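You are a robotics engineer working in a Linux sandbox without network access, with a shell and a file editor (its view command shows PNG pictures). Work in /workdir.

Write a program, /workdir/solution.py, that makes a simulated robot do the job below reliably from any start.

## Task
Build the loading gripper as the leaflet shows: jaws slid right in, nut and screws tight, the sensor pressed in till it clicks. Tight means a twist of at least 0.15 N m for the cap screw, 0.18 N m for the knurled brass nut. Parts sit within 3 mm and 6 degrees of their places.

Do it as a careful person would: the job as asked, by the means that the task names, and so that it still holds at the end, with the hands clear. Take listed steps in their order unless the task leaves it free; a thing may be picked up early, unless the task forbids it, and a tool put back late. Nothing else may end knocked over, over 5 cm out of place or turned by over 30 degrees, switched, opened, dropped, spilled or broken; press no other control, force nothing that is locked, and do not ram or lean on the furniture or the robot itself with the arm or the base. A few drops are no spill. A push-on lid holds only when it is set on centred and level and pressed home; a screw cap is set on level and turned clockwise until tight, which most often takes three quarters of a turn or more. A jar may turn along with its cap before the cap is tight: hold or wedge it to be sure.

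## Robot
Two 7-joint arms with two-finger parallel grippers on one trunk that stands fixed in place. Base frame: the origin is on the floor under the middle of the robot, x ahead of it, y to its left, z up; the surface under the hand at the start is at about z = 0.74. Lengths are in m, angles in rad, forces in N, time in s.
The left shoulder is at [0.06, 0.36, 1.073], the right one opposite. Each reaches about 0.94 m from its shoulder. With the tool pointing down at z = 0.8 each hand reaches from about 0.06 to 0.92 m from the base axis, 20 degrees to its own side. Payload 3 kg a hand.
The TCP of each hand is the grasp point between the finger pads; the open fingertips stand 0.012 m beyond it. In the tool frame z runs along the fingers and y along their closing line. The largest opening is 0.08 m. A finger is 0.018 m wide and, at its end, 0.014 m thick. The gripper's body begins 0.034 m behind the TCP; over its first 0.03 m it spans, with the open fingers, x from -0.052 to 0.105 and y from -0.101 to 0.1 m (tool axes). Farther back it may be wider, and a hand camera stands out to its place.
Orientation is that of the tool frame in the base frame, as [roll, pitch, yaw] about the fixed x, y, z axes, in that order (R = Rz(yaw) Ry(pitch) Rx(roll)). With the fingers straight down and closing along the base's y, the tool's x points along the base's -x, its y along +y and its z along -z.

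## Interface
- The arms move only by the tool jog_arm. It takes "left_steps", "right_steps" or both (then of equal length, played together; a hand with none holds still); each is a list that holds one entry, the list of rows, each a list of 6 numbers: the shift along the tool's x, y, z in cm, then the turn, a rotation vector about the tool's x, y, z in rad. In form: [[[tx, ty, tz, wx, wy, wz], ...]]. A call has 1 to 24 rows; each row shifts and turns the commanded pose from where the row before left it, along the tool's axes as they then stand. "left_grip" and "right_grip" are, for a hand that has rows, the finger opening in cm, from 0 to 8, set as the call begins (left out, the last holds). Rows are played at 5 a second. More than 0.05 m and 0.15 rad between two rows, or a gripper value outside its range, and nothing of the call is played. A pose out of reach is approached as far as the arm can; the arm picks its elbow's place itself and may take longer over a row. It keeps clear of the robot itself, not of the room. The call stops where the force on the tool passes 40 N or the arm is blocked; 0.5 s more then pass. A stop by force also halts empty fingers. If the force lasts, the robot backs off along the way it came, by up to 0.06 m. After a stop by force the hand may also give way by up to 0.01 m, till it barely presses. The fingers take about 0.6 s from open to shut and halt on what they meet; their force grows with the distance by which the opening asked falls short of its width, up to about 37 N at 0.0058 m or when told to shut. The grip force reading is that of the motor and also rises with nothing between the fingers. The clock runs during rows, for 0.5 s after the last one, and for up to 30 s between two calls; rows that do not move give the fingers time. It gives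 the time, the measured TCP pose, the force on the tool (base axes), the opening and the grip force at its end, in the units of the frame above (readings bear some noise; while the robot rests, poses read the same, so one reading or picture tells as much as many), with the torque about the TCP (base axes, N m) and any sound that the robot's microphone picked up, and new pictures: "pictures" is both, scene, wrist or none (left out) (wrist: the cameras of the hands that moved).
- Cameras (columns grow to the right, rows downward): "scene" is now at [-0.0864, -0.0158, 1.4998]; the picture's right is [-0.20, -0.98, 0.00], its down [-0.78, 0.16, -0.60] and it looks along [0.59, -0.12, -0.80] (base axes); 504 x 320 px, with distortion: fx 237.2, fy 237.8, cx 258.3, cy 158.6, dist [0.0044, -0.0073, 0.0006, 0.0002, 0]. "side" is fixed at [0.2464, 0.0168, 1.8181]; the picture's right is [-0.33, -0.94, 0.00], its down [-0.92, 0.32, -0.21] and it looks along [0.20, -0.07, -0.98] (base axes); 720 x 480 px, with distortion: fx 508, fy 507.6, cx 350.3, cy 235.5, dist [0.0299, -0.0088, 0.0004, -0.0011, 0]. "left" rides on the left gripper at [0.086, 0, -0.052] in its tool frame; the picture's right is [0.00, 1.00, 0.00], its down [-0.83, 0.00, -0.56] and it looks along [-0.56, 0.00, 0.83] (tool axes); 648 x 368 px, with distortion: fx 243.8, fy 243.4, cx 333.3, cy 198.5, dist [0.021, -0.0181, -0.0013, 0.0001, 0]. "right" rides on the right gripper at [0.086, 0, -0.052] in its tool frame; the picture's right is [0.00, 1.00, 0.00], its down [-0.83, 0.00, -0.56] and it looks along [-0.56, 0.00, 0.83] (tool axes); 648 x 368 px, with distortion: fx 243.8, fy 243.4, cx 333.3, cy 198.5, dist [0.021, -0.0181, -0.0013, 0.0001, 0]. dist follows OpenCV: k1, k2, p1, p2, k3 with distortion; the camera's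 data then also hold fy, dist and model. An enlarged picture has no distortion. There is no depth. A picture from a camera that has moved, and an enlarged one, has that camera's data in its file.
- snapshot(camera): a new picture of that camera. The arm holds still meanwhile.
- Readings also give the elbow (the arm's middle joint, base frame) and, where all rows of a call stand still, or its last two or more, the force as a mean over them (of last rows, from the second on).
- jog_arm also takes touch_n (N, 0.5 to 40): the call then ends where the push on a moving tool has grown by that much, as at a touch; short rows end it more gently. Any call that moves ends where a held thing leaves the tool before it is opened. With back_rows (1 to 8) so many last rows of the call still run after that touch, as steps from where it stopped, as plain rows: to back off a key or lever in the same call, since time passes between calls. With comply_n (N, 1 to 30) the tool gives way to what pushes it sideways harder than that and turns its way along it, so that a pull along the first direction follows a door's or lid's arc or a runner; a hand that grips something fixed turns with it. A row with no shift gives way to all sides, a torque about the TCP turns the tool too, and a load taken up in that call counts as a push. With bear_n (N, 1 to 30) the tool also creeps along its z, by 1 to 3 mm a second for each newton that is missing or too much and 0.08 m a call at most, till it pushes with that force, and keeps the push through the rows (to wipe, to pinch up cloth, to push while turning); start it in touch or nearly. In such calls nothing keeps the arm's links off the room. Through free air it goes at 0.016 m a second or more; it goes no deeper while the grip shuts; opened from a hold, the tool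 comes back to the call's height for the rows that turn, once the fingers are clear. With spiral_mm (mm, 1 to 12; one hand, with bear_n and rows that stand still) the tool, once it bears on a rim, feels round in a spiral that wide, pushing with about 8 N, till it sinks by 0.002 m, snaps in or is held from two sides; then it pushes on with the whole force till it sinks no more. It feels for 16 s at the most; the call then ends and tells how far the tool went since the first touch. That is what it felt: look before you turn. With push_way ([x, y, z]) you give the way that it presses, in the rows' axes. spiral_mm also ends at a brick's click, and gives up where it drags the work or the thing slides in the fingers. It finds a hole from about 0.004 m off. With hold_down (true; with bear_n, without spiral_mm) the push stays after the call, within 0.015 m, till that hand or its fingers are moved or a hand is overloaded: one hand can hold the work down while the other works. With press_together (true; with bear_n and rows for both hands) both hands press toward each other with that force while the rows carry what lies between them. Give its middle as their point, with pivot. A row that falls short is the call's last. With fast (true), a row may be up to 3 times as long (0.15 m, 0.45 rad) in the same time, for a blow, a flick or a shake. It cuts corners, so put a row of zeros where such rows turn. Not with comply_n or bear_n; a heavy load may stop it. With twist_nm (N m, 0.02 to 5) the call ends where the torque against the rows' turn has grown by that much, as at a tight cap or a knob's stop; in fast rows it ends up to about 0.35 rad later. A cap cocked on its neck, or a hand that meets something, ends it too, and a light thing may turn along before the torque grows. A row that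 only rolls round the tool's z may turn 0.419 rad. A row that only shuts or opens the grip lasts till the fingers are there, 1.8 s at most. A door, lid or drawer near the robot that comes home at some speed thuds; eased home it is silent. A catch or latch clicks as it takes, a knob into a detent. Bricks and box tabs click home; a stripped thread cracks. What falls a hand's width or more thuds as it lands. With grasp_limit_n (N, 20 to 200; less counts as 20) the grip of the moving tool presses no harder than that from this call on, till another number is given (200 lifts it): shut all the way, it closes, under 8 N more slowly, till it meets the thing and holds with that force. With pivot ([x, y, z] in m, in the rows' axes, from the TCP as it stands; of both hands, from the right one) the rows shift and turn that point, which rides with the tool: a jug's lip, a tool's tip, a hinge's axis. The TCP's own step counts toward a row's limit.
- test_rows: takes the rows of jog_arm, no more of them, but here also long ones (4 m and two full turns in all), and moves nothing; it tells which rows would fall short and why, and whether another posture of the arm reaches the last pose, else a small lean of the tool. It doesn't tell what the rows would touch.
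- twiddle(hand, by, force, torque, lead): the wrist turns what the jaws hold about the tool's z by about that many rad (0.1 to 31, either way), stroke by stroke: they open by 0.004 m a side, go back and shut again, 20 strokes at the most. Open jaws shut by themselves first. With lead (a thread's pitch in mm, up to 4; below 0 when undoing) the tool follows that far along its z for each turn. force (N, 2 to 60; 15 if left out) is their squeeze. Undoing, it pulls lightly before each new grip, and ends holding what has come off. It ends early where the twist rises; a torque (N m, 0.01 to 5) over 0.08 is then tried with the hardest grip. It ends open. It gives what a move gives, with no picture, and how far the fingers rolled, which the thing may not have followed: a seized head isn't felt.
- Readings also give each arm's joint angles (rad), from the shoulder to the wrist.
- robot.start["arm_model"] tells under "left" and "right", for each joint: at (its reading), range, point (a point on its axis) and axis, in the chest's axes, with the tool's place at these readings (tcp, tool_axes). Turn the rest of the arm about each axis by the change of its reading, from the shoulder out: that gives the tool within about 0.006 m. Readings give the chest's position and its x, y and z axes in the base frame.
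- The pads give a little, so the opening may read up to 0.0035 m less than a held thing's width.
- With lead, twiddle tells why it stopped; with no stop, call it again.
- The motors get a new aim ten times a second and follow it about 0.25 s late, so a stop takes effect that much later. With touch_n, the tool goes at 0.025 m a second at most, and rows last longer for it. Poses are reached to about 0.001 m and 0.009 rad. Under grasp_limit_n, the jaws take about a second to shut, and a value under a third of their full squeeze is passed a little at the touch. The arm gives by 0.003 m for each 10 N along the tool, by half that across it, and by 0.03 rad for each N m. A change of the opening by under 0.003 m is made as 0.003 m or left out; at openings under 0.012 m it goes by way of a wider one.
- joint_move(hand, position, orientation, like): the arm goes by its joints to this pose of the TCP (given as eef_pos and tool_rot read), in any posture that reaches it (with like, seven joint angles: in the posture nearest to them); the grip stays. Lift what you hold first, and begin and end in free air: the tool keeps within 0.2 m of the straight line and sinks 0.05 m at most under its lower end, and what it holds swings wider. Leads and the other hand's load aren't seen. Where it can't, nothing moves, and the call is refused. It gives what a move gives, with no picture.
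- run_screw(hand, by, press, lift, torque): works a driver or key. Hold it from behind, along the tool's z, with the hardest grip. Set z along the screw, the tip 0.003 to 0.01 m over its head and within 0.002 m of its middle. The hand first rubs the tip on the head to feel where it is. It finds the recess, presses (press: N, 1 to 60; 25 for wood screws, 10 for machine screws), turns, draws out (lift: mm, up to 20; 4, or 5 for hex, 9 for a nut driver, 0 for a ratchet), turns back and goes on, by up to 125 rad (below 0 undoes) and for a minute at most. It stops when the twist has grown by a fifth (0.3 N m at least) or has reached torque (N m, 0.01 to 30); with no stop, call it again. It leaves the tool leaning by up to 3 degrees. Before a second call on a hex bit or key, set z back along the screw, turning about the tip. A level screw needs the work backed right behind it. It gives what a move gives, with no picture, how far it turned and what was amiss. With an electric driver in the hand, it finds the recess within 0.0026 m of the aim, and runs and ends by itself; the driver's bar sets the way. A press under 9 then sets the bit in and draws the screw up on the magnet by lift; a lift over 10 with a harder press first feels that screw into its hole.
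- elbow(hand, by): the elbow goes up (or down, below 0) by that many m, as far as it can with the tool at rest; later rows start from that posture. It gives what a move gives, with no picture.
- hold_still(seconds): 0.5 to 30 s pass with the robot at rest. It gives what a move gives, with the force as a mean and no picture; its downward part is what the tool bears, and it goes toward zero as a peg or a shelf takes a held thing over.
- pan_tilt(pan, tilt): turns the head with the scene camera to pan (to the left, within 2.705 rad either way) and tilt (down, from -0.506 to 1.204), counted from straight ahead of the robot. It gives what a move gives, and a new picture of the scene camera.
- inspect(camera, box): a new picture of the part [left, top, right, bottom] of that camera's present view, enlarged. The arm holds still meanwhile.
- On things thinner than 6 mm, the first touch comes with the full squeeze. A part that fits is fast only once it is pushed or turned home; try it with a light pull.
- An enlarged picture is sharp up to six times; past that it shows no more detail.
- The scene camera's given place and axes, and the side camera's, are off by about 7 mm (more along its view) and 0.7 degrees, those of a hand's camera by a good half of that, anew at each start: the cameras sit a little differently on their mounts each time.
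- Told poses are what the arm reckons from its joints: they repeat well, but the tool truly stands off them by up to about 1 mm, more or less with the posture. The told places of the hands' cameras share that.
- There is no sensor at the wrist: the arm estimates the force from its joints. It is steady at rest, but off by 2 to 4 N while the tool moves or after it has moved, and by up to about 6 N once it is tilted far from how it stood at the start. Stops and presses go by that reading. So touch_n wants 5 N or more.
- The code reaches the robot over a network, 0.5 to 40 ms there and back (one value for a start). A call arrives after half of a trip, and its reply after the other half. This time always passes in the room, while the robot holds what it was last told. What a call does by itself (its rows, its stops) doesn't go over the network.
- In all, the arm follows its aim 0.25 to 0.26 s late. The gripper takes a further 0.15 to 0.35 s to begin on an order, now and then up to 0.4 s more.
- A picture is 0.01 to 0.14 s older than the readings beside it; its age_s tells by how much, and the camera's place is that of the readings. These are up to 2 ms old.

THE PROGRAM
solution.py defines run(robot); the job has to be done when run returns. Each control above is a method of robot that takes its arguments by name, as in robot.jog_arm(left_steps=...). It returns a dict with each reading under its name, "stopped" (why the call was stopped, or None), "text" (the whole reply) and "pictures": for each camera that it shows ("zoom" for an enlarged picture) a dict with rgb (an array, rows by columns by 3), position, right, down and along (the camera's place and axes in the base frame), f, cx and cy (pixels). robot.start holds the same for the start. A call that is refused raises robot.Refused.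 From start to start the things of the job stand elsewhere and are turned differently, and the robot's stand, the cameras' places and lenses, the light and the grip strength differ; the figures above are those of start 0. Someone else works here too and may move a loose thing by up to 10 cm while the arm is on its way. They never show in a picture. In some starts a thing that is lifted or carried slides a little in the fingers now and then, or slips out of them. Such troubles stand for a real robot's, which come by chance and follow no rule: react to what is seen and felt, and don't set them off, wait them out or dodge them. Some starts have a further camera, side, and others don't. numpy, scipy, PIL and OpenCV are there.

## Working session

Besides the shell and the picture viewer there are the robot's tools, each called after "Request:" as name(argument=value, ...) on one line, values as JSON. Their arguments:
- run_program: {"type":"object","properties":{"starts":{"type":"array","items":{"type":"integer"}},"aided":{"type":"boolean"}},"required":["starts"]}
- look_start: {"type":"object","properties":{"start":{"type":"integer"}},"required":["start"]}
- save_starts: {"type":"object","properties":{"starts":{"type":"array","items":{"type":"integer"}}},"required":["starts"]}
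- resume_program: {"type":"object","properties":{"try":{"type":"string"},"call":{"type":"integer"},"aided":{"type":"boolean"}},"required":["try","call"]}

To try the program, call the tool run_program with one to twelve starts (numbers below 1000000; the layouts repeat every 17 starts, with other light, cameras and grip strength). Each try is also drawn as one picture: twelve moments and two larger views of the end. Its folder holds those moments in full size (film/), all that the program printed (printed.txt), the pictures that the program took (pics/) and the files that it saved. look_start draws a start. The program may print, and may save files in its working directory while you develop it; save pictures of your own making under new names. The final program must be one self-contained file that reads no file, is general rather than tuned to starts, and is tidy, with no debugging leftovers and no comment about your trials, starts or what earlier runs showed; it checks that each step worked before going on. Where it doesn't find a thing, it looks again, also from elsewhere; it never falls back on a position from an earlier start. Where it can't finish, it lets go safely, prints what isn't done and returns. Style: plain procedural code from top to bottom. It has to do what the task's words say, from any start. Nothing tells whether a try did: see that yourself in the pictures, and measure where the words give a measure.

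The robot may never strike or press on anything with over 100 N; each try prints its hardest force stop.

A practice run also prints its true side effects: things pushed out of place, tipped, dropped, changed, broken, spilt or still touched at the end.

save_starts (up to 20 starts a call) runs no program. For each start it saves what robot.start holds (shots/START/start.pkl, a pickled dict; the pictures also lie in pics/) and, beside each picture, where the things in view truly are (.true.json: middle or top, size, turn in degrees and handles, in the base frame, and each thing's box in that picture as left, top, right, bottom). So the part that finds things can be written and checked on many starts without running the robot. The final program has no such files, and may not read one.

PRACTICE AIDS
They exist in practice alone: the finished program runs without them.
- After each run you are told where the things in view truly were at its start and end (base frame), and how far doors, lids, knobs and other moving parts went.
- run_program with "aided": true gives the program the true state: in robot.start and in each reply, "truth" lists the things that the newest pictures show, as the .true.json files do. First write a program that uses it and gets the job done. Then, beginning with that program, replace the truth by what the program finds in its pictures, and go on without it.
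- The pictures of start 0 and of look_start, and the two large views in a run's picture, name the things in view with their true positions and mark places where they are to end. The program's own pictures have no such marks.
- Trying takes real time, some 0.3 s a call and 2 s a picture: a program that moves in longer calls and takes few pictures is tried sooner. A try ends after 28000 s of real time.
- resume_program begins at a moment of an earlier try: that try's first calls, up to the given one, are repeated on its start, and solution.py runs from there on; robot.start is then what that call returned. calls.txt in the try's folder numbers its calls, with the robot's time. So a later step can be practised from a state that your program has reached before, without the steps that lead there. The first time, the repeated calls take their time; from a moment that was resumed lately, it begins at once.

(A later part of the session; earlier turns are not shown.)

Request:
run_program(starts=[8,5,7,3,1,6])

```text
start 8: the program ran to its end; ended at 1693 s after 918 calls; force stops 0; side effects: none; picture: runs/037_start8/film.png
truly, at the start (base frame, m): base jaw middle [0.626, 0.256, 0.757], turned -42.0 degrees; gripper finger middle [0.538, 0.435, 0.765], turned -135.0 degrees; base jaw middle [0.718, 0.33, 0.757], turned 149.0 degrees; gripper finger middle [0.606, 0.077, 0.765], turned -167.0 degrees; base jaw middle [0.811, 0.437, 0.757], turned 122.0 degrees; gripper finger middle [0.603, 0.335, 0.765], turned 97.0 degrees; bronze ring middle [0.722, 0.265, 0.752], turned -158.0 degrees; blue buffer middle [0.722, 0.497, 0.747], turned -33.0 degrees; pusher star middle [0.67, -0.044, 0.747], turned -90.0 degrees; cap screw middle [0.632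, -0.169, 0.745], turned 103.0 degrees; cap screw middle [0.543, -0.118, 0.763], turned -88.0 degrees; cap screw middle [0.756, -0.174, 0.745], turned -175.0 degrees; knurled brass nut middle [0.645, -0.371, 0.746], turned -25.0 degrees; green sensor middle [0.694, -0.165, 0.749], turned 69.0 degrees; cross-handled hex key middle [0.836, -0.196, 0.798], turned -81.0 degrees; screw rack middle [0.544, -0.143, 0.754], turned -88.0 degrees
truly, at the end (base frame, m): base jaw middle [0.731, 0.044, 0.813], turned -59.0 degrees; gripper finger middle [0.665, 0.079, 0.848], turned -180.0 degrees; base jaw middle [0.668, 0.08, 0.813], turned -180.0 degrees; gripper finger middle [0.732, 0.043, 0.848], turned -59.0 degrees; base jaw middle [0.733, 0.122, 0.813], turned 60.0 degrees; gripper finger middle [0.735, 0.124, 0.848], turned 61.0 degrees; bronze ring middle [0.71, 0.08, 0.808], turned -163.0 degrees; blue buffer middle [0.71, 0.08, 0.827], turned -79.0 degrees; pusher star middle [0.705, 0.071, 0.84], turned 149.0 degrees; cap screw middle [0.662, 0.08, 0.835], turned -179.0 degrees; cap screw middle [0.736, 0.127, 0.828], turned 176.0 degrees; cap screw middle [0.734, 0.039, 0.835], turned -59.0 degrees; knurled brass nut middle [0.71, 0.08, 0.853], turned 12.0 degrees; green sensor middle [0.694, -0.165, 0.749], turned 69.0 degrees; plated sleeve middle [0.575, -0.61, 0.769], turned -16.0 degrees; plated sleeve middle [0.575, -0.68, 0.769], turned -53.0 degrees
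Trouble: it has slid in the fingers.
Trouble: it does not go home.
Trouble: it does not go home.
Trouble: it does not go down.
Trouble: it does not go down.
Trouble: it has slid in the fingers.
Trouble: the screw is not tight yet.
Trouble: the screw is not in its hole.
One view is left out: the left hand cannot reach there.
One view is left out: the right hand cannot reach there.
One view is left out: the left hand cannot reach there.
One view is left out: the right hand cannot reach there.
Trouble: the screw has been moved.
One view is left out: the right hand cannot reach there.
Trouble: the screw has been moved.
One view is left out: the right hand cannot reach there.
Trouble: the screw is not where it was.
One view is left out: the right hand cannot reach there.
Trouble: the screw is not where it was.
One view is left out: the right hand cannot reach there.
Trouble: the screw is not where it was.
One view is left out: the right hand cannot reach there.
Trouble: the screw is not where it was.
One view is left out: the right hand cannot reach there.
Trouble: the screw is not where it was.
One view is left out: the right hand cannot reach there.
Trouble: the screw is not where it was.
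One view is left out: the right hand cannot reach there.
Trouble: the screw is not where it was.
One view is left out: the right hand cannot reach there.
Trouble: the screw is not where it was.
One view is left out: the right hand cannot reach there.
Trouble: the screw is not where it was.
One view is left out: the right hand cannot reach there.
Trouble: the screw is not where it was.
Stopped at the screws: 20 goes have failed. Not done: the screws, the sensor, checking the jaws, putting the key back.
One view is left out: the right hand cannot reach there.

start 5: the program ran to its end; ended at 1690 s after 1072 calls; force stops 0; side effects: none; picture: runs/037_start5/film.png
truly, at the start (base frame, m): base jaw middle [0.516, 0.146, 0.757], turned -11.0 degrees; gripper finger middle [0.6, 0.119, 0.765], turned -161.0 degrees; base jaw middle [0.559, 0.23, 0.757], turned 167.0 degrees; gripper finger middle [0.389, 0.344, 0.765], turned 172.0 degrees; base jaw middle [0.485, 0.367, 0.757], turned -144.0 degrees; gripper finger middle [0.557, 0.332, 0.765], turned -109.0 degrees; bronze ring middle [0.418, 0.139, 0.752], turned -71.0 degrees; blue buffer middle [0.615, 0.055, 0.747], turned 1.0 degrees; pusher star middle [0.41, -0.128, 0.747], turned 26.0 degrees; cap screw middle [0.498, -0.161, 0.745], turned 126.0 degrees; cap screw middle [0.613, -0.138, 0.745], turned 55.0 degrees; cap screw middle [0.402, -0.396, 0.745], turned 25.0 degrees; knurled brass nut middle [0.295, -0.232, 0.746], turned 130.0 degrees; green sensor middle [0.527, -0.451, 0.749], turned -61.0 degrees; cross-handled hex key middle [0.579, -0.313, 0.798], turned -83.0 degrees; key stand middle [0.579, -0.313, 0.76], turned -83.0 degrees
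truly, at the end (base frame, m): base jaw middle [0.531, -0.056, 0.813], turned -61.0 degrees; gripper finger middle [0.532, -0.057, 0.848], turned -61.0 degrees; base jaw middle [0.531, 0.016, 0.813], turned 59.0 degrees; gripper finger middle [0.466, -0.019, 0.848], turned -178.0 degrees; base jaw middle [0.468, -0.02, 0.813], turned 180.0 degrees; gripper finger middle [0.532, 0.018, 0.848], turned 59.0 degrees; bronze ring middle [0.51, -0.02, 0.808], turned -164.0 degrees; blue buffer middle [0.51, -0.02, 0.827], turned 93.0 degrees; pusher star middle [0.506, -0.011, 0.84], turned 29.0 degrees; cap screw middle [0.462, -0.02, 0.828], turned 88.0 degrees; cap screw middle [0.533, -0.061, 0.828], turned 5.0 degrees; cap screw middle [0.534, 0.021, 0.828], turned -14.0 degrees; knurled brass nut middle [0.51, -0.02, 0.853], turned 177.0 degrees; green sensor middle [0.459, 0.068, 0.801], turned 73.0 degrees; cross-handled hex key middle [0.58, -0.311, 0.799], turned -83.0 degrees; screw rack middle [0.46, -0.29, 0.754], turned -90.0 degrees
Trouble: the jaw sticks in its slot.
Trouble: the jaw sticks in its slot.
Trouble: the jaw slipped out of the right hand.
Trouble: the jaw slipped out of the right hand.
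Trouble: the finger slipped out of the left hand.
Trouble: the robot refused joint_move: it found no way there; nothing moved.
Trouble: the robot refused joint_move: it found no way there; nothing moved.
Trouble: the screw slipped out of the left hand.
Trouble: the screw slipped out of the right hand.
The loading gripper is built.

start 7: the program ran to its end; ended at 1424 s after 884 calls; force stops 0; side effects: none; picture: runs/037_start7/film.png
truly, at the start (base frame, m): base jaw middle [0.778, 0.149, 0.757], turned -39.0 degrees; gripper finger middle [0.626, 0.246, 0.765], turned -164.0 degrees; base jaw middle [0.531, 0.305, 0.757], turned 83.0 degrees; gripper finger middle [0.766, 0.359, 0.765], turned 120.0 degrees; base jaw middle [0.657, 0.342, 0.757], turned -134.0 degrees; gripper finger middle [0.644, 0.144, 0.765], turned -9.0 degrees; bronze ring middle [0.456, 0.174, 0.752], turned -116.0 degrees; blue buffer middle [0.805, 0.23, 0.747], turned -144.0 degrees; pusher star middle [0.487, 0.085, 0.747], turned 107.0 degrees; cap screw middle [0.66, -0.123, 0.745], turned 105.0 degrees; cap screw middle [0.497, -0.127, 0.745], turned 141.0 degrees; cap screw middle [0.613, -0.151, 0.745], turned 66.0 degrees; knurled brass nut middle [0.489, -0.336, 0.746], turned 8.0 degrees; green sensor middle [0.549, -0.308, 0.749], turned 123.0 degrees; screw rack middle [0.527, -0.159, 0.754], turned -106.0 degrees; cross-handled hex key middle [0.796, -0.147, 0.798], turned -79.0 degrees
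truly, at the end (base frame, m): base jaw middle [0.681, -0.006, 0.813], turned -61.0 degrees; gripper finger middle [0.616, 0.03, 0.848], turned -179.0 degrees; base jaw middle [0.681, 0.066, 0.813], turned 59.0 degrees; gripper finger middle [0.682, 0.068, 0.848], turned 59.0 degrees; base jaw middle [0.618, 0.03, 0.813], turned 179.0 degrees; gripper finger middle [0.681, -0.008, 0.848], turned -60.0 degrees; bronze ring middle [0.66, 0.03, 0.808], turned -105.0 degrees; blue buffer middle [0.66, 0.03, 0.827], turned -145.0 degrees; pusher star middle [0.655, 0.038, 0.84], turned 28.0 degrees; cap screw middle [0.683, -0.011, 0.828], turned 170.0 degrees; cap screw middle [0.612, 0.03, 0.828], turned 89.0 degrees; cap screw middle [0.684, 0.071, 0.828], turned -61.0 degrees; knurled brass nut middle [0.66, 0.03, 0.853], turned 56.0 degrees; green sensor middle [0.609, 0.118, 0.801], turned 169.0 degrees; plated sleeve middle [0.525, -0.66, 0.769], turned -16.0 degrees; plated sleeve middle [0.597, -0.66, 0.769], turned 95.0 degrees
Trouble: the right hand has no clear way there.
The loading gripper is built.

start 3: the program ran to its end; ended at 1711 s after 1117 calls; force stops 0; side effects: gripper key stand was pushed out of place; gripper key is still touched; picture: runs/037_start3/film.png
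truly, at the start (base frame, m): base jaw middle [0.641, 0.177, 0.757], turned -14.0 degrees; gripper finger middle [0.715, 0.382, 0.765], turned -167.0 degrees; base jaw middle [0.559, 0.26, 0.757], turned 139.0 degrees; gripper finger middle [0.485, 0.207, 0.765], turned -114.0 degrees; base jaw middle [0.713, 0.456, 0.757], turned -78.0 degrees; gripper finger middle [0.484, 0.412, 0.765], turned 161.0 degrees; bronze ring middle [0.586, 0.434, 0.752], turned 11.0 degrees; blue buffer middle [0.705, 0.208, 0.747], turned 62.0 degrees; pusher star middle [0.455, 0.095, 0.747], turned 0.0 degrees; cap screw middle [0.71, -0.098, 0.745], turned -106.0 degrees; cap screw middle [0.611, -0.043, 0.745], turned 132.0 degrees; cap screw middle [0.647, -0.183, 0.745], turned -136.0 degrees; knurled brass nut middle [0.498, -0.29, 0.746], turned -168.0 degrees; green sensor middle [0.67, -0.275, 0.749], turned -92.0 degrees; cross-handled hex key middle [0.735, -0.178, 0.798], turned -107.0 degrees; screw rack middle [0.56, -0.19, 0.754], turned -90.0 degrees
truly, at the end (base frame, m): base jaw middle [0.631, 0.044, 0.813], turned -61.0 degrees; gripper finger middle [0.566, 0.08, 0.848], turned 180.0 degrees; base jaw middle [0.631, 0.117, 0.813], turned 59.0 degrees; gripper finger middle [0.632, 0.042, 0.848], turned -61.0 degrees; base jaw middle [0.568, 0.08, 0.813], turned -180.0 degrees; gripper finger middle [0.632, 0.119, 0.848], turned 59.0 degrees; bronze ring middle [0.61, 0.08, 0.808], turned -28.0 degrees; blue buffer middle [0.61, 0.08, 0.827], turned -31.0 degrees; pusher star middle [0.62, 0.079, 0.84], turned -92.0 degrees; cap screw middle [0.634, 0.039, 0.828], turned 16.0 degrees; cap screw middle [0.634, 0.122, 0.828], turned -30.0 degrees; cap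 screw middle [0.562, 0.08, 0.828], turned 21.0 degrees; knurled brass nut middle [0.61, 0.08, 0.853], turned -138.0 degrees; green sensor middle [0.559, 0.168, 0.801], turned -8.0 degrees; cross-handled hex key middle [0.785, -0.242, 0.878], turned 178.0 degrees; key stand middle [0.785, -0.242, 0.76], turned -153.0 degrees
Trouble: the finger slipped out of the left hand.
Trouble: the fingers missed the screw.
Trouble: the fingers missed the screw.
Trouble: the screw has been moved.
One view is left out: the right hand cannot reach there.
One view is left out: the left hand cannot reach there.
Trouble: the screw is not tight yet.
Trouble: the screw is not tight yet.
Trouble: the screw is not tight yet.
Trouble: the key slipped out of the right hand.
One view is left out: the right hand cannot reach there.
Trouble: the sensor is not where it was.
Trouble: the stand is not where it was.
One view is left out: the right hand cannot reach there.
One view is left out: the left hand cannot reach there.
Trouble: the stand is not where it was.
One view is left out: the right hand cannot reach there.
One view is left out: the right hand cannot reach there.
Trouble: the stand is not where it was.
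One view is left out: the right hand cannot reach there.
One view is left out: the right hand cannot reach there.
Trouble: the stand is not where it was.
One view is left out: the right hand cannot reach there.
One view is left out: the right hand cannot reach there.
Trouble: the stand is not where it was.
One view is left out: the right hand cannot reach there.
One view is left out: the right hand cannot reach there.
Trouble: the stand is not where it was.
Stopped at putting the key back: 6 goes have failed. Not done: putting the key back.
One view is left out: the right hand cannot reach there.
One view is left out: the right hand cannot reach there.
Trouble: the stand is not where it was.
One view is left out: the right hand cannot reach there.
One view is left out: the right hand cannot reach there.
Trouble: the stand is not where it was.
One view is left out: the right hand cannot reach there.
One view is left out: the right hand cannot reach there.
Trouble: the stand is not where it was.
The hands could not be cleared away: 3 goes have failed.

start 1: the program ran to its end; ended at 1344 s after 845 calls; force stops 0; side effects: none; picture: runs/037_start1/film.png
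truly, at the start (base frame, m): base jaw middle [0.539, 0.157, 0.757], turned -8.0 degrees; gripper finger middle [0.377, -0.058, 0.765], turned -38.0 degrees; base jaw middle [0.629, 0.215, 0.757], turned 20.0 degrees; gripper finger middle [0.423, 0.118, 0.765], turned -130.0 degrees; base jaw middle [0.531, 0.312, 0.757], turned 8.0 degrees; gripper finger middle [0.417, 0.189, 0.765], turned -171.0 degrees; bronze ring middle [0.528, 0.233, 0.752], turned 86.0 degrees; blue buffer middle [0.297, 0.086, 0.747], turned 153.0 degrees; pusher star middle [0.472, -0.126, 0.747], turned 3.0 degrees; cap screw middle [0.38, -0.196, 0.745], turned -62.0 degrees; cap screw middle [0.52, -0.226, 0.746], turned 42.0 degrees; cap screw middle [0.364, -0.386, 0.745], turned 150.0 degrees; knurled brass nut middle [0.352, -0.259, 0.746], turned 121.0 degrees; green sensor middle [0.514, -0.464, 0.749], turned 54.0 degrees; cross-handled hex key middle [0.579, -0.168, 0.798], turned -83.0 degrees; screw rack middle [0.46, -0.29, 0.754], turned -90.0 degrees
truly, at the end (base frame, m): base jaw middle [0.468, -0.02, 0.813], turned 180.0 degrees; gripper finger middle [0.533, 0.018, 0.848], turned 59.0 degrees; base jaw middle [0.531, -0.056, 0.813], turned -61.0 degrees; gripper finger middle [0.532, -0.058, 0.848], turned -62.0 degrees; base jaw middle [0.531, 0.017, 0.813], turned 59.0 degrees; gripper finger middle [0.466, -0.021, 0.848], turned 180.0 degrees; bronze ring middle [0.51, -0.02, 0.808], turned 96.0 degrees; blue buffer middle [0.51, -0.02, 0.827], turned 147.0 degrees; pusher star middle [0.505, -0.011, 0.84], turned 29.0 degrees; cap screw middle [0.534, 0.022, 0.828], turned -45.0 degrees; cap screw middle [0.534, -0.061, 0.828], turned -139.0 degrees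; cap screw middle [0.462, -0.02, 0.828], turned 85.0 degrees; knurled brass nut middle [0.51, -0.02, 0.853], turned 151.0 degrees; green sensor middle [0.459, 0.068, 0.801], turned 153.0 degrees; screw rack middle [0.46, -0.29, 0.754], turned -90.0 degrees; plated sleeve middle [0.375, -0.71, 0.769], turned -16.0 degrees
Trouble: it has slid in the fingers.
The loading gripper is built.

start 6: the program ran to its end; ended at 1310 s after 836 calls; force stops 0; side effects: none; picture: runs/037_start6/film.png
truly, at the start (base frame, m): base jaw middle [0.627, 0.225, 0.757], turned 115.0 degrees; gripper finger middle [0.593, -0.064, 0.765], turned -29.0 degrees; base jaw middle [0.342, 0.261, 0.757], turned 112.0 degrees; gripper finger middle [0.616, 0.314, 0.765], turned -178.0 degrees; base jaw middle [0.404, 0.431, 0.757], turned 88.0 degrees; gripper finger middle [0.662, 0.148, 0.765], turned 169.0 degrees; bronze ring middle [0.486, -0.09, 0.752], turned -116.0 degrees; blue buffer middle [0.381, -0.042, 0.747], turned -143.0 degrees; pusher star middle [0.413, -0.321, 0.747], turned 169.0 degrees; cap screw middle [0.582, -0.126, 0.745], turned 10.0 degrees; cap screw middle [0.458, -0.215, 0.745], turned 120.0 degrees; cap screw middle [0.616, -0.29, 0.745], turned -46.0 degrees; knurled brass nut middle [0.412, -0.247, 0.746], turned 2.0 degrees; green sensor middle [0.718, -0.293, 0.749], turned 15.0 degrees; cross-handled hex key middle [0.685, -0.189, 0.798], turned -98.0 degrees; screw rack middle [0.51, -0.24, 0.754], turned -90.0 degrees
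truly, at the end (base frame, m): base jaw middle [0.518, 0.03, 0.813], turned 179.0 degrees; gripper finger middle [0.582, -0.008, 0.848], turned -61.0 degrees; base jaw middle [0.581, 0.067, 0.813], turned 59.0 degrees; gripper finger middle [0.583, 0.068, 0.848], turned 60.0 degrees; base jaw middle [0.581, -0.006, 0.813], turned -61.0 degrees; gripper finger middle [0.516, 0.03, 0.848], turned 179.0 degrees; bronze ring middle [0.56, 0.03, 0.808], turned -60.0 degrees; blue buffer middle [0.56, 0.03, 0.827], turned -122.0 degrees; pusher star middle [0.556, 0.021, 0.84], turned 153.0 degrees; cap screw middle [0.584, 0.072, 0.828], turned -71.0 degrees; cap screw middle [0.584, -0.011, 0.828], turned -136.0 degrees; cap screw middle [0.512, 0.03, 0.828], turned 68.0 degrees; knurled brass nut middle [0.56, 0.03, 0.853], turned 40.0 degrees; green sensor middle [0.509, 0.118, 0.801], turned 70.0 degrees; plated sleeve middle [0.425, -0.66, 0.769], turned -16.0 degrees; plated sleeve middle [0.497, -0.66, 0.769], turned 95.0 degrees
Trouble: the ring slipped out of the left hand.
The loading gripper is built.
```

```bash
cd /workdir && grep -n -v "arrive\|creep\|  body" runs/037_start8/log.txt | cut -c1-190 | sed -n '/CHECKPOINT the fingers/,$p' | head -150
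```

```text
240:[633 c377] CHECKPOINT the fingers
241:[633 c377] plan screw left to fitted 0.6 [ 0.544 -0.118  0.763] tilts [0, 0] grip [ 0.  0. 30.]
242:[642 c381]   sight screw [ 0.649 -0.398 -0.007 -0.766  0.665 -0.   ] 0.9
244:[645 c384]   sight screw [ 0.221 -0.125 -0.02  -1.329 -2.169  0.   ] 0.89
248:[649 c388]   grip 12.5 26.9 [-1.4  1.7 -0.8]
249:[653 c391]   held [-0.298  0.006 -0.273  0.031  1.439 -0.   ] 0.87 0.87 12.5
251:[657 c396]   slider finger [ 0.436 -0.089 -0.267 -0.243 -0.904  1.629] 0.81
252:[657 c397]   held [ 0.097 -0.024 -0.05  -0.829 -1.77   0.001] 0.84 0.84 12.5
257:[667 c406]   fitted screw [ 0.015  0.051 -1.425 -8.377  5.295 -0.   ] 0.88
258:[667 c406] CHECKPOINT screw0
259:[667 c406] plan screw right to fitted 3.11 [ 0.633 -0.168  0.746] tilts [13, 67] grip [-8.315  0.    24.444]
260:[678 c411]   sight screw [ 0.669  0.276  0.62   4.125  2.293 -0.679] 0.87
262:[681 c414]   sight screw [ 0.129 -0.221 -0.53  -1.438 -1.551  0.236] 0.94
266:[686 c418]   grip 12.0 26.9 [ 0.2 -1.4  0.9]
267:[690 c421]   held [ 0.244  0.085 -1.033 -0.774 94.255 -1.869] 0.81 0.81 12.0
268:[690 c422]   held [-0.239  0.143 -0.085  1.932 37.558  3.487] 0.85 0.85 12.0
269:[690 c422] onward screw right to fitted 1.98
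271:[694 c426]   slider finger [ 0.163 -0.347 -0.074  0.268 -0.685  4.59 ] 0.74
272:[694 c427]   held [ -2.582  -0.03    1.651   1.418 -11.81    2.404] 0.9 0.9 12.0
273:[694 c427] TROUBLE it has slid in the fingers
275:[699 c431]   held [-0.841  0.082  0.571  0.686  0.075  1.219] 0.93 0.93 12.0
276:[699 c431] onward screw right to fitted 2.01
278:[701 c435]   slider finger [ 0.091 -0.092 -0.111  0.105 -0.574 -1.67 ] 0.74
279:[701 c436]   held [ 0.313  0.007 -0.178  1.065 -0.962  1.88 ] 0.93 0.93 12.0
283:[707 c439] TROUBLE it does not go home
285:[712 c443]   held [-0.701 -0.042  0.566  0.117  2.975  0.259] 0.94 0.94 12.0
286:[712 c443] onward screw right to fitted 2.01
288:[714 c447]   slider finger [ 0.298  0.267  0.063  0.251 -1.59  -1.065] 0.73
289:[714 c448]   held [ 0.353  0.007 -0.216  0.375 -0.053  0.662] 0.93 0.93 12.0
293:[720 c451] TROUBLE it does not go home
295:[724 c455]   held [-0.697 -0.027  0.562 -0.345  2.472 -0.563] 0.93 0.93 12.0
296:[724 c455] onward screw right to rack 2.08
297:[728 c459]   base rack [ 0.853 -1.024  0.312  0.045 -0.26  -2.973] 0.98
298:[728 c460]   held [ -0.152  -0.039   0.203   0.097 -10.142  -0.008] 0.92 0.92 12.0
302:[734 c463] TROUBLE it does not go down
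304:[739 c467]   held [ 0.142 -0.001 -0.087 -0.175 -0.813 -0.329] 0.92 0.92 12.0
305:[739 c467] onward screw right to rack 2.11
306:[741 c470]   base rack [-0.167 -0.234  0.153 -0.031 -0.226  1.398] 0.95
307:[741 c471]   held [-0.14   0.005  0.077  0.638  0.545  1.16 ] 0.92 0.92 12.0
312:[748 c475] TROUBLE it does not go down
314:[756 c478] put down screw [0.52  0.019 0.755] [ 0.323  0.111 -0.94 ] [-0.988  0.002  0.157]
316:[772 c486] found screw [0.532 0.021 0.746] -156 0.77
317:[772 c487] closer screw [ 0.227 -0.103 -0.553  8.567 -0.9   -1.434] 0.8
318:[772 c487] plan screw left to fitted 2.78 [0.533 0.021 0.745] tilts [21, 60] grip [ 7.794  0.    25.5  ]
319:[779 c491]   sight screw [ 0.513  1.051 -0.23  -1.747  2.417  0.29 ] 0.87
321:[782 c494]   sight screw [-1.018 -0.123 -0.807  2.495 -1.086 -0.412] 0.89
325:[787 c498]   grip 12.0 26.9 [-0.9 -1.4 -2.8]
326:[791 c501]   held [ 0.964 -0.05  -1.059  1.174  9.588  2.033] 0.97 0.97 12.0
328:[798 c505]   slider finger [ 0.376  0.075  0.097  0.252  0.02  -3.945] 0.77
329:[798 c506]   held [ 0.711 -0.004 -0.427  0.653 -1.096  1.101] 0.96 0.96 12.0
330:[798 c506] TROUBLE it has slid in the fingers
332:[803 c510]   held [-0.64  -0.01   0.377  0.201  0.836  0.347] 0.97 0.97 12.0
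333:[803 c510] onward screw left to fitted 2.13
335:[805 c514]   slider finger [-0.008  0.001 -0.076  0.407  1.158  0.911] 0.75
336:[805 c515]   held [ 0.62   0.004 -0.358  0.545 -0.509  0.92 ] 0.96 0.96 12.0
341:[815 c524]   fitted screw [-0.349 -0.198 -0.254 -0.953 -4.003  0.   ] 0.98
342:[815 c524] CHECKPOINT screw1
343:[815 c524] clearing screw right 1.25 1.25 [ 0.756 -0.172  0.746] 0.016 10 621
344:[840 c529]   sight screw [ 1.086 -1.89   1.256  7.131 -1.525 -1.185] 0.76
346:[844 c532]   sight screw [ -0.625   0.243  -1.089 -12.351  -1.174   2.078] 0.94
350:[848 c536]   grip 12.0 27.3 [ 0.6 -1.2  2.4]
351:[854 c538] put down screw [0.52  0.02  0.754] [ 0.027  0.172 -0.985] [-0.986  0.     0.164]
353:[868 c546] found screw [0.518 0.018 0.746] 78 0.76
354:[868 c547] closer screw [ 0.243 -0.262  0.001 -2.14  -0.638  0.341] 0.69
355:[868 c547] plan screw right to fitted 3.5 [0.518 0.018 0.745] tilts [21, 60] grip [-7.794  0.    25.5  ]
356:[878 c552]   sight screw [  0.388  -0.533  -1.1   -32.36   -2.288   5.412] 0.73
358:[881 c555]   sight screw [ 0.419  0.045  0.089  5.165 -1.267 -0.874] 0.86
362:[885 c559]   grip 12.0 27.2 [ 0.2 -0.6  1.8]
363:[889 c562]   held [ 0.341  0.097 -0.238 -3.988 -8.976  6.907] 0.88 0.88 12.0
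365:[894 c567]   slider finger [-1.724 -0.322 -0.263  4.611 -1.921 -2.648] 0.87
366:[894 c568]   held [ 0.01  -0.015 -0.003 -2.355 -3.079  4.044] 0.89 0.89 12.0
371:[904 c577]   fitted screw [ 0.385 -0.477 -0.817 -6.296 -4.797 -0.   ] 0.9
372:[904 c577] CHECKPOINT screw2
373:[904 c577] plan key right to screw 5.79 [ 0.836 -0.195  0.799] tilts [24, 24] grip [-1.22   0.    98.141]
374:[911 c582]   sight key [-1.066 -0.225 -0.724 -1.445 -2.054 -1.004] 0.94
376:[914 c585]   sight key [ 0.012  0.017 -0.243 -1.371 -0.266  3.275] 0.95
380:[919 c589]   grip 17.6 26.7 [ 1.  -2.2  1.9]
381:[922 c592]   held [-1.008 -0.001  0.483  5.471  3.52   2.197] 0.81 0.81 17.6
383:[925 c597]   slider finger [ 0.521 -0.023 -0.6    1.824 -4.59  17.892] 0.74
384:[925 c598]   held [ 0.488 -0.035 -0.873  0.156 -4.744  0.482] 0.9 0.9 17.6
385:[925 c599]   slider finger [ 0.036  0.013 -0.692  1.287 -4.27  -0.73 ] 0.75
386:[925 c600]   screw [-0.152  0.278 -0.568 -0.292 -0.266  0.   ] 0.95
388:[933 c603]   stroke 0 -0.6 [-0.544 -0.696 18.655] 1.171 False
390:[943 c607]   stroke 1 -1.0 [-0.139 -0.533 18.353] 1.19 False
392:[953 c611]   stroke 2 -1.4 [ 0.521 -0.473 22.041] 1.194 False
394:[963 c615]   stroke 3 -1.8 [-0.9   -0.89  17.945] 1.204 False
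396:[973 c619]   stroke 4 -2.2 [-0.708 -0.599 18.05 ] 1.211 False
398:[984 c623]   stroke 5 -2.7 [ 0.115  1.369 22.435] 1.216 False
400:[993 c627]   stroke 6 -3.1 [-0.667 -1.651 21.146] 1.229 False
402:[1004 c631]   stroke 7 -3.5 [-0.211 -2.105 21.257] 1.23 False
403:[1009 c634]   slider finger [-0.271  1.222 -0.529  0.547 -5.533 -4.401] 0.76
404:[1009 c635]   screw [ 0.076  0.033 -2.964  0.315 -0.013 -0.   ] 0.87
406:[1015 c638]   stroke 8 -3.0 [ 0.398 -0.164 22.154] 1.234 False
408:[1025 c642]   stroke 9 -3.4 [ 0.911 -0.395 21.954] 1.237 False
410:[1035 c646]   stroke 10 -3.8 [ 0.009  0.036 21.551] 1.237 False
412:[1045 c650]   stroke 11 -4.2 [-0.459 -0.511 21.048] 1.239 False
414:[1055 c654]   stroke 12 -4.6 [-0.706 -0.919 21.239] 1.243 False
416:[1065 c658]   stroke 13 -5.0 [-0.429 -0.152 20.935] 1.244 False
418:[1075 c662]   stroke 14 -5.5 [-0.213 -0.265 20.542] 1.246 False
420:[1085 c666]   stroke 15 -5.9 [-0.5   -0.58  20.343] 1.246 False
421:[1090 c669]   slider finger [ 0.639 -0.322 -0.427  0.336 -6.183 -1.196] 0.72
422:[1090 c670]   screw [ 0.066  0.128 -6.066  0.259  0.065 -0.   ] 0.89
424:[1096 c673]   stroke 16 -6.1 [-0.539 -0.386 19.933] 1.246 False
426:[1106 c677]   stroke 17 -6.5 [ 0.359 -0.036 19.744] 1.253 False
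428:[1116 c681]   stroke 18 -6.9 [ 0.08  -1.352 19.735] 1.244 False
430:[1126 c685]   stroke 19 -7.3 [-0.493 -0.741 19.445] 1.246 False
434:[1137 c691]   stroke 20 -7.7 [ 0.519  0.81  11.543] 1.251 False
437:[1148 c696]   stroke 21 -8.1 [-1.582 -0.744 11.442] 1.244 False
439:[1158 c700]   stroke 22 -8.6 [-0.938 -0.601 11.833] 1.236 False
441:[1168 c704]   stroke 23 -9.0 [-0.569 -0.626 11.95 ] 1.243 False
442:[1173 c707]   slider finger [ 0.716 -0.017  0.17  -1.041  1.761 -6.747] 0.3
443:[1173 c708]   slider finger [ 3.983  0.085 -0.445  0.642 -6.006 -0.153] 0.7
444:[1173 c709]   screw [-0.041  0.079 -7.324  0.144  0.033  0.   ] 0.87
446:[1180 c712]   stroke 24 -7.3 [-0.276 -0.153 11.955] 1.241 False
448:[1190 c716]   stroke 25 -7.7 [-0.822 -0.354 11.837] 1.239 False
450:[1200 c720]   stroke 26 -8.2 [-0.007 -0.763 12.133] 1.244 False
452:[1210 c724]   stroke 27 -8.6 [-0.373 -1.193 12.344] 1.248 False
454:[1220 c728]   stroke 28 -9.0 [-0.366 -0.768 12.239] 1.241 False
456:[1230 c732]   stroke 29 -9.4 [-0.788 -0.137 12.536] 1.243 False
459:[1241 c737]   stroke 30 -9.8 [-0.377  0.858 12.535] 1.241 False
461:[1251 c741]   stroke 31 -10.2 [-0.501 -0.34  12.646] 1.243 False
462:[1258 c745]   slider finger [ 0.746  0.326 -0.881  0.721 -5.453 -3.134] 0.75
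463:[1258 c746]   screw [-0.059  0.006 -7.368  0.219  0.09  -0.   ] 0.7
464:[1258 c746] TROUBLE the screw is not tight yet
466:[1263 c750]   held [  7.177  -0.091   1.983   1.502 121.044  -8.353] 0.72 0.87 17.6
467:[1263 c750] onward key right to stand 0.64
468:[1266 c753]   base stand [-1.84  -0.513 -0.184 -1.407  1.084  1.378] 0.93
469:[1266 c754]   held [-0.21   0.03   0.042 -0.561 -2.057 -0.676] 0.86 0.86 17.6
472:[1277 c757] STOP jog_arm stopped in row 3 (right hand): it sank and bears again, or is held from two sides; the commanded pose is now the measured one
473:[1277 c757]   spiral [ -2.356  -3.064 -35.752] stopped in row 3 (right hand): it sank and bears again, or is held from two sides; the commanded pose is now the measured one
476:[1283 c762] plan key right to screw 8.34 [ 0.837 -0.197  0.799] tilts [24, 24] grip [-1.22   0.    98.141]
477:[1293 c766]   sight key [ 0.874 -3.742 -0.088  0.303  1.001  4.789] 0.93
479:[1296 c769]   sight key [-0.57   0.337 -0.419  0.261  4.29  -0.976] 0.85
483:[1300 c773]   grip 17.6 26.9 [ 0.3 -0.3  1.3]
484:[1303 c776]   held [ -0.333   0.037   0.243   0.858 -17.977  -4.592] 0.88 0.88 17.6
486:[1308 c781]   slider finger [ 0.127 -0.378  0.032  0.108  0.124  8.001] 0.83
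487:[1308 c782]   held [ 0.333 -0.018 -0.276  0.455 16.402  0.076] 0.97 0.97 17.6
488:[1308 c783]   slider finger [0.001 0.025 0.023 0.184 0.133 1.383] 0.86
489:[1308 c784]   screw [-0.  -0.  -7.5  0.   0.   0. ] 0.0
490:[1308 c784] TROUBLE the screw is not in its hole
492:[1320 c791]   held [-0.321  0.006  0.239 -0.574 -3.45  -2.838] 0.94 0.94 17.6
493:[1320 c791] onward key right to stand 0.52
494:[1328 c795]   base stand [-0.246  1.279 -0.158  0.346  1.762 -0.968] 0.75
495:[1328 c796]   held [-0.112  0.009 -0.03  -0.032 -9.969  0.029] 0.89 0.89 17.6
500:[1356 c814] found screw [ 0.717 -0.604  0.746] -101 0.64
501:[1356 c815] plan screw right to rack 6.77 [ 0.717 -0.604  0.746] tilts [21, 60] grip [-7.794  0.    25.5  ]
502:[1378 c819] TROUBLE the screw has been moved
503:[1383 c822] found screw [ 0.745 -0.596  0.746] -167 0.61
504:[1383 c823] plan screw right to rack 6.67 [ 0.745 -0.596  0.746] tilts [21, 60] grip [-7.794  0.    25.5  ]
505:[1406 c827] TROUBLE the screw has been moved
```

```bash
cd /workdir && grep -n -v "arrive\|creep\|  body" runs/037_start3/log.txt | cut -c1-170 | sed -n '/CHECKPOINT screw2/,$p' | awk '!/stroke/ || NR<75' | head -170
```

```text
351:[896 c572] CHECKPOINT screw2
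352:[896 c572] plan key right to screw 0.26 [ 0.734 -0.178  0.799] tilts [0, 0] grip [ 0.   0.  98.4]
353:[902 c576]   sight key [ 0.191 -0.069 -0.587  0.654 -1.308  0.98 ] 0.92
355:[905 c579]   sight key [ 0.551  0.071  0.105  0.846 -4.178  0.53 ] 0.92
359:[909 c583]   grip 17.7 38.7 [ 1.7 -0.5  2. ]
360:[912 c586]   held [-0.066  0.154  0.014  4.322 -5.074 -2.281] 0.94 0.94 17.7
362:[917 c591]   slider finger [ 0.142 -0.472 -0.717 -1.06  -0.48  -8.931] 0.61
363:[917 c592]   slider finger [ 0.74  -0.493 -0.696  0.752 -0.226 -1.296] 0.65
364:[917 c593]   held [-0.044 -0.077  0.1   -0.52   1.844  3.946] 0.92 0.92 17.7
365:[917 c594]   slider finger [-0.093  0.004 -0.882  1.834 -0.243 -3.674] 0.66
366:[917 c595]   slider finger [-0.12  -0.025 -0.8    0.31   0.236 -2.588] 0.68
367:[917 c596]   screw [-0.199 -0.107 -0.162  0.097  0.044 -0.   ] 0.94
369:[925 c599]   stroke 0 -0.2 [-0.661 -0.37  17.672] 1.288 False
371:[935 c603]   stroke 1 -1.0 [-0.688 -1.114 16.872] 1.316 False
373:[944 c607]   stroke 2 -1.8 [-0.744 -0.98  16.275] 1.337 False
376:[954 c612]   stroke 3 -2.7 [-0.808 -0.95  15.171] 1.37 False
377:[958 c615]   slider finger [  0.252  -0.116   0.144  -0.739  -0.77  -11.437] 0.65
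378:[958 c616]   slider finger [ 0.217 -0.047  0.014 -0.499 -0.537 -8.147] 0.65
379:[958 c617]   screw [-0.339 -0.013 -4.307  0.448  0.128 -0.   ] 0.95
381:[965 c620]   stroke 4 -4.3 [-0.277 -0.893 14.478] 1.386 False
383:[974 c624]   stroke 5 -5.1 [-0.143 -1.403 13.669] 1.395 False
385:[987 c628]   stroke 6 -6.0 [-0.262 -1.051 12.57 ] 1.407 False
388:[1000 c633]   stroke 7 -6.8 [-0.384 -0.849 11.771] 1.419 False
389:[1004 c636]   slider finger [ -0.411  -0.14   -0.644  -1.021   0.8   -10.476] 0.66
390:[1004 c637]   slider finger [-0.396 -0.189 -0.534 -0.708  0.658 -8.661] 0.66
391:[1004 c638]   screw [-0.184 -0.253 -6.882  0.357 -0.301  0.   ] 0.96
394:[1009 c642] STOP jog_arm stopped in row 3 (right hand): the torque grew by the amount asked; the commanded pose is now the measured one
395:[1013 c644] STOP jog_arm stopped in row 13 (right hand): the torque grew by the amount asked; the commanded pose is now the measured one
396:[1014 c645]   stroke 8 -6.9 [-0.684  0.577 14.872] -2.265 True
397:[1018 c650]   slider finger [-0.4   -0.222 -0.72   0.849  0.398 -5.764] 0.67
398:[1018 c651]   slider finger [-0.313 -0.248 -0.541  0.485 -0.125 -3.476] 0.69
399:[1018 c652]   screw [-0.229 -0.297 -6.594  0.289 -0.147  0.   ] 0.95
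400:[1018 c652] TROUBLE the screw is not tight yet
402:[1024 c656]   held [ 0.386 -0.019  0.18  -3.218 -3.255 -0.385] 0.92 0.92 17.7
403:[1024 c656] onward key right to screw 0.16
405:[1027 c660]   slider finger [ 0.178  0.414 -0.808  1.931 -0.183  2.636] 0.68
406:[1027 c661]   slider finger [ 0.203  0.38  -0.65   0.736 -0.254  4.104] 0.68
407:[1027 c662]   held [ 0.114  0.041 -0.082  0.73   1.003  0.399] 0.92 0.92 17.7
408:[1027 c663]   slider finger [-0.048 -0.043 -0.654  1.764 -0.421 -1.262] 0.66
409:[1027 c664]   slider finger [-0.05   0.016 -0.676  0.408 -0.245  2.204] 0.66
410:[1027 c665]   screw [-0.114 -0.203 -6.718  0.327 -0.055 -0.   ] 0.97
412:[1033 c668] STOP jog_arm stopped in row 5 (right hand): the torque grew by the amount asked; the commanded pose is now the measured one
413:[1038 c670] STOP jog_arm stopped in row 15 (right hand): the torque grew by the amount asked; the commanded pose is now the measured one
414:[1039 c671]   stroke 0 -6.7 [-0.074  0.279 12.18 ] -2.25 True
415:[1044 c676]   slider finger [-0.209  0.309 -0.607  1.061  0.059 -7.418] 0.69
416:[1044 c677]   slider finger [-0.096  0.283 -0.465  0.755 -0.368 -5.606] 0.72
417:[1044 c678]   screw [-0.206 -0.261 -6.657  0.316 -0.183  0.   ] 0.96
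418:[1044 c678] TROUBLE the screw is not tight yet
420:[1049 c682]   held [-0.152 -0.031  0.072  0.699 -1.598 -1.441] 0.92 0.92 17.7
421:[1049 c682] onward key right to screw 0.16
423:[1051 c686]   slider finger [ 0.155 -0.336 -0.76   1.775 -0.616  1.634] 0.68
424:[1051 c687]   slider finger [ 0.227 -0.362 -0.703  0.581 -0.322  4.16 ] 0.69
425:[1051 c688]   held [ 0.058  0.022 -0.085  0.639  0.494  0.787] 0.91 0.91 17.7
426:[1051 c689]   slider finger [-0.032  0.003 -0.747  1.817 -0.689 -2.364] 0.67
427:[1051 c690]   slider finger [-0.046  0.031 -0.676  0.623 -0.225  0.358] 0.66
428:[1051 c691]   screw [-0.102 -0.286 -6.592  0.366 -0.055 -0.   ] 0.95
430:[1057 c694] STOP jog_arm stopped in row 6 (right hand): the torque grew by the amount asked; the commanded pose is now the measured one
431:[1062 c696] STOP jog_arm stopped in row 16 (right hand): the torque grew by the amount asked; the commanded pose is now the measured one
432:[1063 c697]   stroke 0 -6.6 [ 0.25   0.37  12.228] -2.03 True
433:[1068 c702]   slider finger [ 0.218  0.07  -0.676  1.309 -0.101 -2.137] 0.7
434:[1068 c703]   screw [-0.13  -0.262 -6.594  0.327 -0.112  0.   ] 0.96
435:[1068 c703] TROUBLE the screw is not tight yet
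437:[1073 c707]   held [-0.102 -0.04   0.106  0.216  0.644 -1.358] 0.92 0.92 17.7
438:[1073 c707] onward key right to stand 0.05
439:[1078 c710]   base stand [ 0.104 -0.283 -0.295 -2.433 -0.628  0.741] 0.85
440:[1078 c711]   held [ 0.123  0.066 -0.199  0.586  0.06   0.355] 0.93 0.93 17.7
445:[1088 c718] plan key right to screw 1.54 [ 0.734 -0.178  0.798] tilts [0, 0] grip [ 0.   0.  98.4]
446:[1096 c722]   sight key [-0.931  0.157 -0.58  -0.243 -0.797 -3.151] 0.92
448:[1099 c725]   sight key [-0.145  0.028  0.287 -0.47   2.231 -0.376] 0.93
452:[1104 c729]   grip 17.7 38.9 [ 0.  -0.8  0.3]
453:[1106 c732]   held [-0.058  0.053  0.164  8.714 -2.965 -0.978] 0.92 0.92 17.7
455:[1111 c737]   slider finger [-0.363 -0.029 -1.023  1.308  0.49   5.722] 0.67
456:[1111 c738]   slider finger [-0.316 -0.01  -0.857  0.275  0.098  8.013] 0.67
457:[1111 c739]   held [ 0.025 -0.008  0.012 -0.903  0.149  3.008] 0.88 0.88 17.7
458:[1111 c740]   slider finger [-0.006  0.019 -1.018  1.311  0.241  8.719] 0.68
459:[1111 c741]   slider finger [ 0.039 -0.001 -0.843  0.311  0.208 11.048] 0.67
460:[1111 c742]   screw [-0.208 -0.137 -6.953  0.671  0.101  0.   ] 0.94
462:[1117 c745] STOP jog_arm stopped in row 7 (right hand): the torque grew by the amount asked; the commanded pose is now the measured one
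463:[1122 c747] STOP jog_arm stopped in row 13 (right hand): the torque grew by the amount asked; the commanded pose is now the measured one
465:[1127 c753]   slider finger [-0.016  0.262 -0.773  0.77   0.519 22.549] 0.66
466:[1127 c754]   slider finger [ 0.013  0.327 -0.773  0.386  0.255 26.187] 0.66
467:[1127 c755]   screw [-0.267 -0.098 -7.017  0.593  0.132 -0.   ] 0.95
468:[1127 c755] CHECKPOINT tight0
469:[1127 c756]   held [ 0.217  0.038 -0.085 -4.081  1.638 -3.903] 0.86 0.86 17.7
470:[1127 c756] onward key right to screw 0.15
472:[1132 c761]   slider finger [ 1.013 -0.165 -0.616  0.451 -3.146 11.279] 0.77
473:[1132 c762]   held [-0.089 -0.031  0.12  -1.05  -1.958  1.108] 0.93 0.93 17.7
474:[1132 c763]   slider finger [ 0.05  -0.019 -0.709 -0.327  0.551  0.044] 0.79
475:[1132 c764]   screw [-0.377  0.268 -1.041 -0.068 -0.522 -0.   ] 0.85
486:[1173 c784]   slider finger [  0.115   0.247   0.412   0.785  -0.996 -11.806] 0.69
487:[1173 c785]   slider finger [  0.672   0.489  -0.447   1.103  -3.687 -26.248] 0.74
488:[1173 c786]   screw [-0.298  0.274 -3.806 -0.123 -0.252  0.   ] 0.94
498:[1215 c805]   slider finger [ 1.668  0.076 -0.574  1.18  -3.062  5.275] 0.81
499:[1215 c806]   screw [-0.319  0.051 -6.664 -0.025 -0.389  0.   ] 0.95
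501:[1221 c809] STOP jog_arm stopped in row 13 (right hand): the torque grew by the amount asked; the commanded pose is now the measured one
502:[1225 c811] STOP jog_arm stopped in row 13 (right hand): the torque grew by the amount asked; the commanded pose is now the measured one
504:[1232 c817]   slider finger [ 0.603  0.831  0.016 -0.035  0.479  3.677] 0.52
505:[1232 c818]   slider finger [-3.369  0.512 -0.392  1.151 -3.382 17.649] 0.75
506:[1232 c819]   screw [-0.165  0.145 -7.106 -0.206 -0.204 -0.   ] 0.85
507:[1232 c819] CHECKPOINT tight1
508:[1232 c820]   held [ 0.628  0.052 -0.07  -5.297  0.41   1.795] 0.93 0.93 17.7
509:[1232 c820] onward key right to screw 0.14
511:[1237 c825]   slider finger [ 0.819 -0.176 -0.192 -1.657 -1.118 -0.832] 0.66
512:[1237 c826]   slider finger [ 0.785 -0.365 -0.668 -0.52   1.215  0.001] 0.66
513:[1237 c827]   held [ 0.101  0.086 -0.052  0.681  0.622 -1.488] 0.94 0.94 17.7
514:[1237 c828]   slider finger [-0.006  0.002 -0.784 -1.251  2.047  0.307] 0.69
515:[1237 c829]   slider finger [ 0.022  0.047 -0.633 -0.921  1.028  0.199] 0.65
516:[1237 c830]   screw [ 0.187  0.121 -0.514 -0.35   0.251 -0.   ] 0.95
524:[1266 c843] STOP jog_arm stopped in row 11 (right hand): the torque grew by the amount asked; the commanded pose is now the measured one
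528:[1288 c853]   slider finger [ 0.803  0.016 -0.336  0.316  1.428 -0.426] 0.69
529:[1288 c854]   slider finger [ 0.738  0.056 -0.263  0.534  0.966 -1.804] 0.66
530:[1288 c855]   screw [-0.093  0.17  -3.674 -0.637  0.101  0.   ] 0.95
541:[1326 c873] STOP jog_arm stopped in row 24 (right hand): the torque grew by the amount asked; the commanded pose is now the measured one
542:[1331 c875] STOP jog_arm stopped in row 16 (right hand): the torque grew by the amount asked; the commanded pose is now the measured one
544:[1338 c881]   slider finger [-0.066 -0.115 -0.803 -0.826  1.272 -2.999] 0.67
545:[1338 c882]   slider finger [-0.088 -0.08  -0.598  0.565  1.003 -1.01 ] 0.66
546:[1338 c883]   screw [-0.081  0.359 -6.923 -0.41  -0.057 -0.   ] 0.94
547:[1338 c883] CHECKPOINT tight2
548:[1338 c883] CHECKPOINT the screws
549:[1338 c884]   held [ 0.556 -0.032  0.121  4.406 -2.915 -1.21 ] 0.94 0.94 17.7
550:[1338 c884] onward key right to stand 0.05
551:[1342 c885] DROP joint_move [ 708.8 -102.8  931.2] -83 lean 1.0 F [ 1.  -1.7 -0.1] T [0.11 0.12 0.12] w 0.0 30.9 ['heard: thud', 'stopped (right hand): the held thing
552:[1342 c885] TROUBLE the key slipped out of the right hand
553:[1350 c889] found key [ 0.751 -0.084  0.746] -179 0.67
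554:[1350 c889] clearing sensor right 1.2 1.2 [ 0.669 -0.276  0.75 ] 0.02 0 4780
555:[1370 c895]   sight sensor [-0.048  0.833  0.129  1.965 -0.02   0.151] 0.89
557:[1373 c898]   sight sensor [ 0.243  0.096  0.114 -1.117  0.244 -0.086] 0.94
561:[1378 c902]   grip 17.7 39.2 [ 0.9 -1.3  2.1]
562:[1385 c904] put down sensor [ 0.45  -0.149  0.753] [ 0.  0. -1.] [-0.997  0.    -0.076]
565:[1401 c912] found sensor [ 0.45  -0.152  0.75 ] -3 0.7
566:[1401 c913] closer sensor [   0.183   -5.405   -0.25  -119.562    0.599   -9.215] 0.72
567:[1401 c913] plan sensor left to fitted 3.23 [ 0.451 -0.149  0.749] tilts [42, 53] grip [-8.69   0.    37.996]
568:[1410 c918]   sight sensor [0.772 0.583 0.218 0.283 0.142 0.022] 0.74
570:[1413 c921]   sight sensor [ 0.385 -2.004 -3.492  1.544  0.112  0.119] 0.13
571:[1413 c921] TROUBLE the sensor is not where it was
572:[1423 c926] found sensor [ 0.404 -0.232  0.75 ] -59 0.79
573:[1423 c927] closer sensor [  0.049  -1.732  -0.064 -25.904   2.029  -2.017] 0.74
574:[1423 c927] plan sensor left to fitted 3.49 [ 0.405 -0.231  0.749] tilts [20, 75] grip [-6.761  0.    38.812]
575:[1434 c933]   sight sensor [ 1.062 -0.355 -0.213 -5.565 -2.788 -0.43 ] 0.87
577:[1437 c936]   sight sensor [-0.605  0.594  0.39   0.667  0.069  0.051] 0.93
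581:[1441 c940]   grip 14.6 38.4 [ 0.6 -1.  -0.8]
582:[1445 c943]   held [-0.15  -0.079  0.239 -0.72   1.191 -2.686] 0.94 0.94 14.6
584:[1451 c948]   base holder [ 0.328  0.004  0.142 -0.073  0.199  0.002] 0.74
585:[1451 c949]   held [-0.     0.026 -0.418  0.858  2.877  3.155] 0.97 0.97 14.9
591:[1462 c959]   fitted sensor [-0.228  0.298 -0.143  0.214  0.206 -0.   ] 0.94
592:[1462 c959] CHECKPOINT sensor in
595:[1473 c964] HEARD ['heard: snap']
596:[1473 c964]   press [559.6 168.1 836.5] 120 lean 0.0 F [0.4 0.1 0.2] T [-0.08  0.22 -0.21] w 0.0 26.4 ['heard: snap', "stopped in row 21 (left hand): the force on the
598:[1476 c969]   fitted sensor [-0.096 -0.052  0.246 -1.556  3.573  0.   ] 0.93
599:[1476 c969] CHECKPOINT the sensor
601:[1479 c973]   slider finger [-0.035 -0.388 -0.796 -0.66   0.106 64.173] 0.51
602:[1479 c974]   slider finger [ 0.014 -0.426 -0.71  -1.319  0.3   69.927] 0.59
603:[1479 c974] jaw 0 out -49.37961313458178
605:[1483 c978]   slider finger [-0.363 -0.344 -0.216 -0.222 -2.116 -3.142] 0.77
606:[1483 c978] jaw 1 out 0.26005470015691423
608:[1489 c982]   slider finger [-0.838 -0.074 -0.816 -1.753 -0.216 -0.185] 0.71
609:[1489 c982] jaw 2 out -0.6446235730786578
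610:[1489 c982] CHECKPOINT checking the jaws
611:[1489 c982] clearing key right 3.57 3.57 [ 0.751 -0.084  0.746] 0.062 10 26
612:[1499 c987]   sight key [-1.825 -0.574 -0.073 -5.942 24.613  6.067] 0.74
614:[1502 c990]   sight key [-1.514 -1.472  0.563 -8.717 20.129  3.347] 0.74
618:[1507 c994]   grip 19.2 39.1 [ 1.7 -0.9  4.8]
619:[1512 c996] put down key [ 0.42  -0.09   0.754] [ 0.059  0.163 -0.985] [-0.    -0.998  0.061]
622:[1532 c1005] found key [ 0.375 -0.091  0.746] -110 0.67
623:[1532 c1005] plan key right to stand 8.88 [ 0.375 -0.091  0.746] tilts [27, 60] grip [ 0.    -6.928 99.4  ]
624:[1536 c1009]   sight key [-0.505 -1.472 -1.041 -3.952 -2.427 -1.862] 0.8
626:[1538 c1012]   sight key [-0.15   0.292  0.092 -5.867 -0.991  0.975] 0.91
630:[1543 c1016]   grip 71.3 39.2 [ 0.6 -1.2  1.1]
631:[1547 c1019]   held [ 0.076 -0.027  0.093 -5.339 63.074  0.838] 0.88 0.88 71.3
632:[1553 c1022]   base stand [0. 0. 0. 0. 0. 0.] 0.0
```

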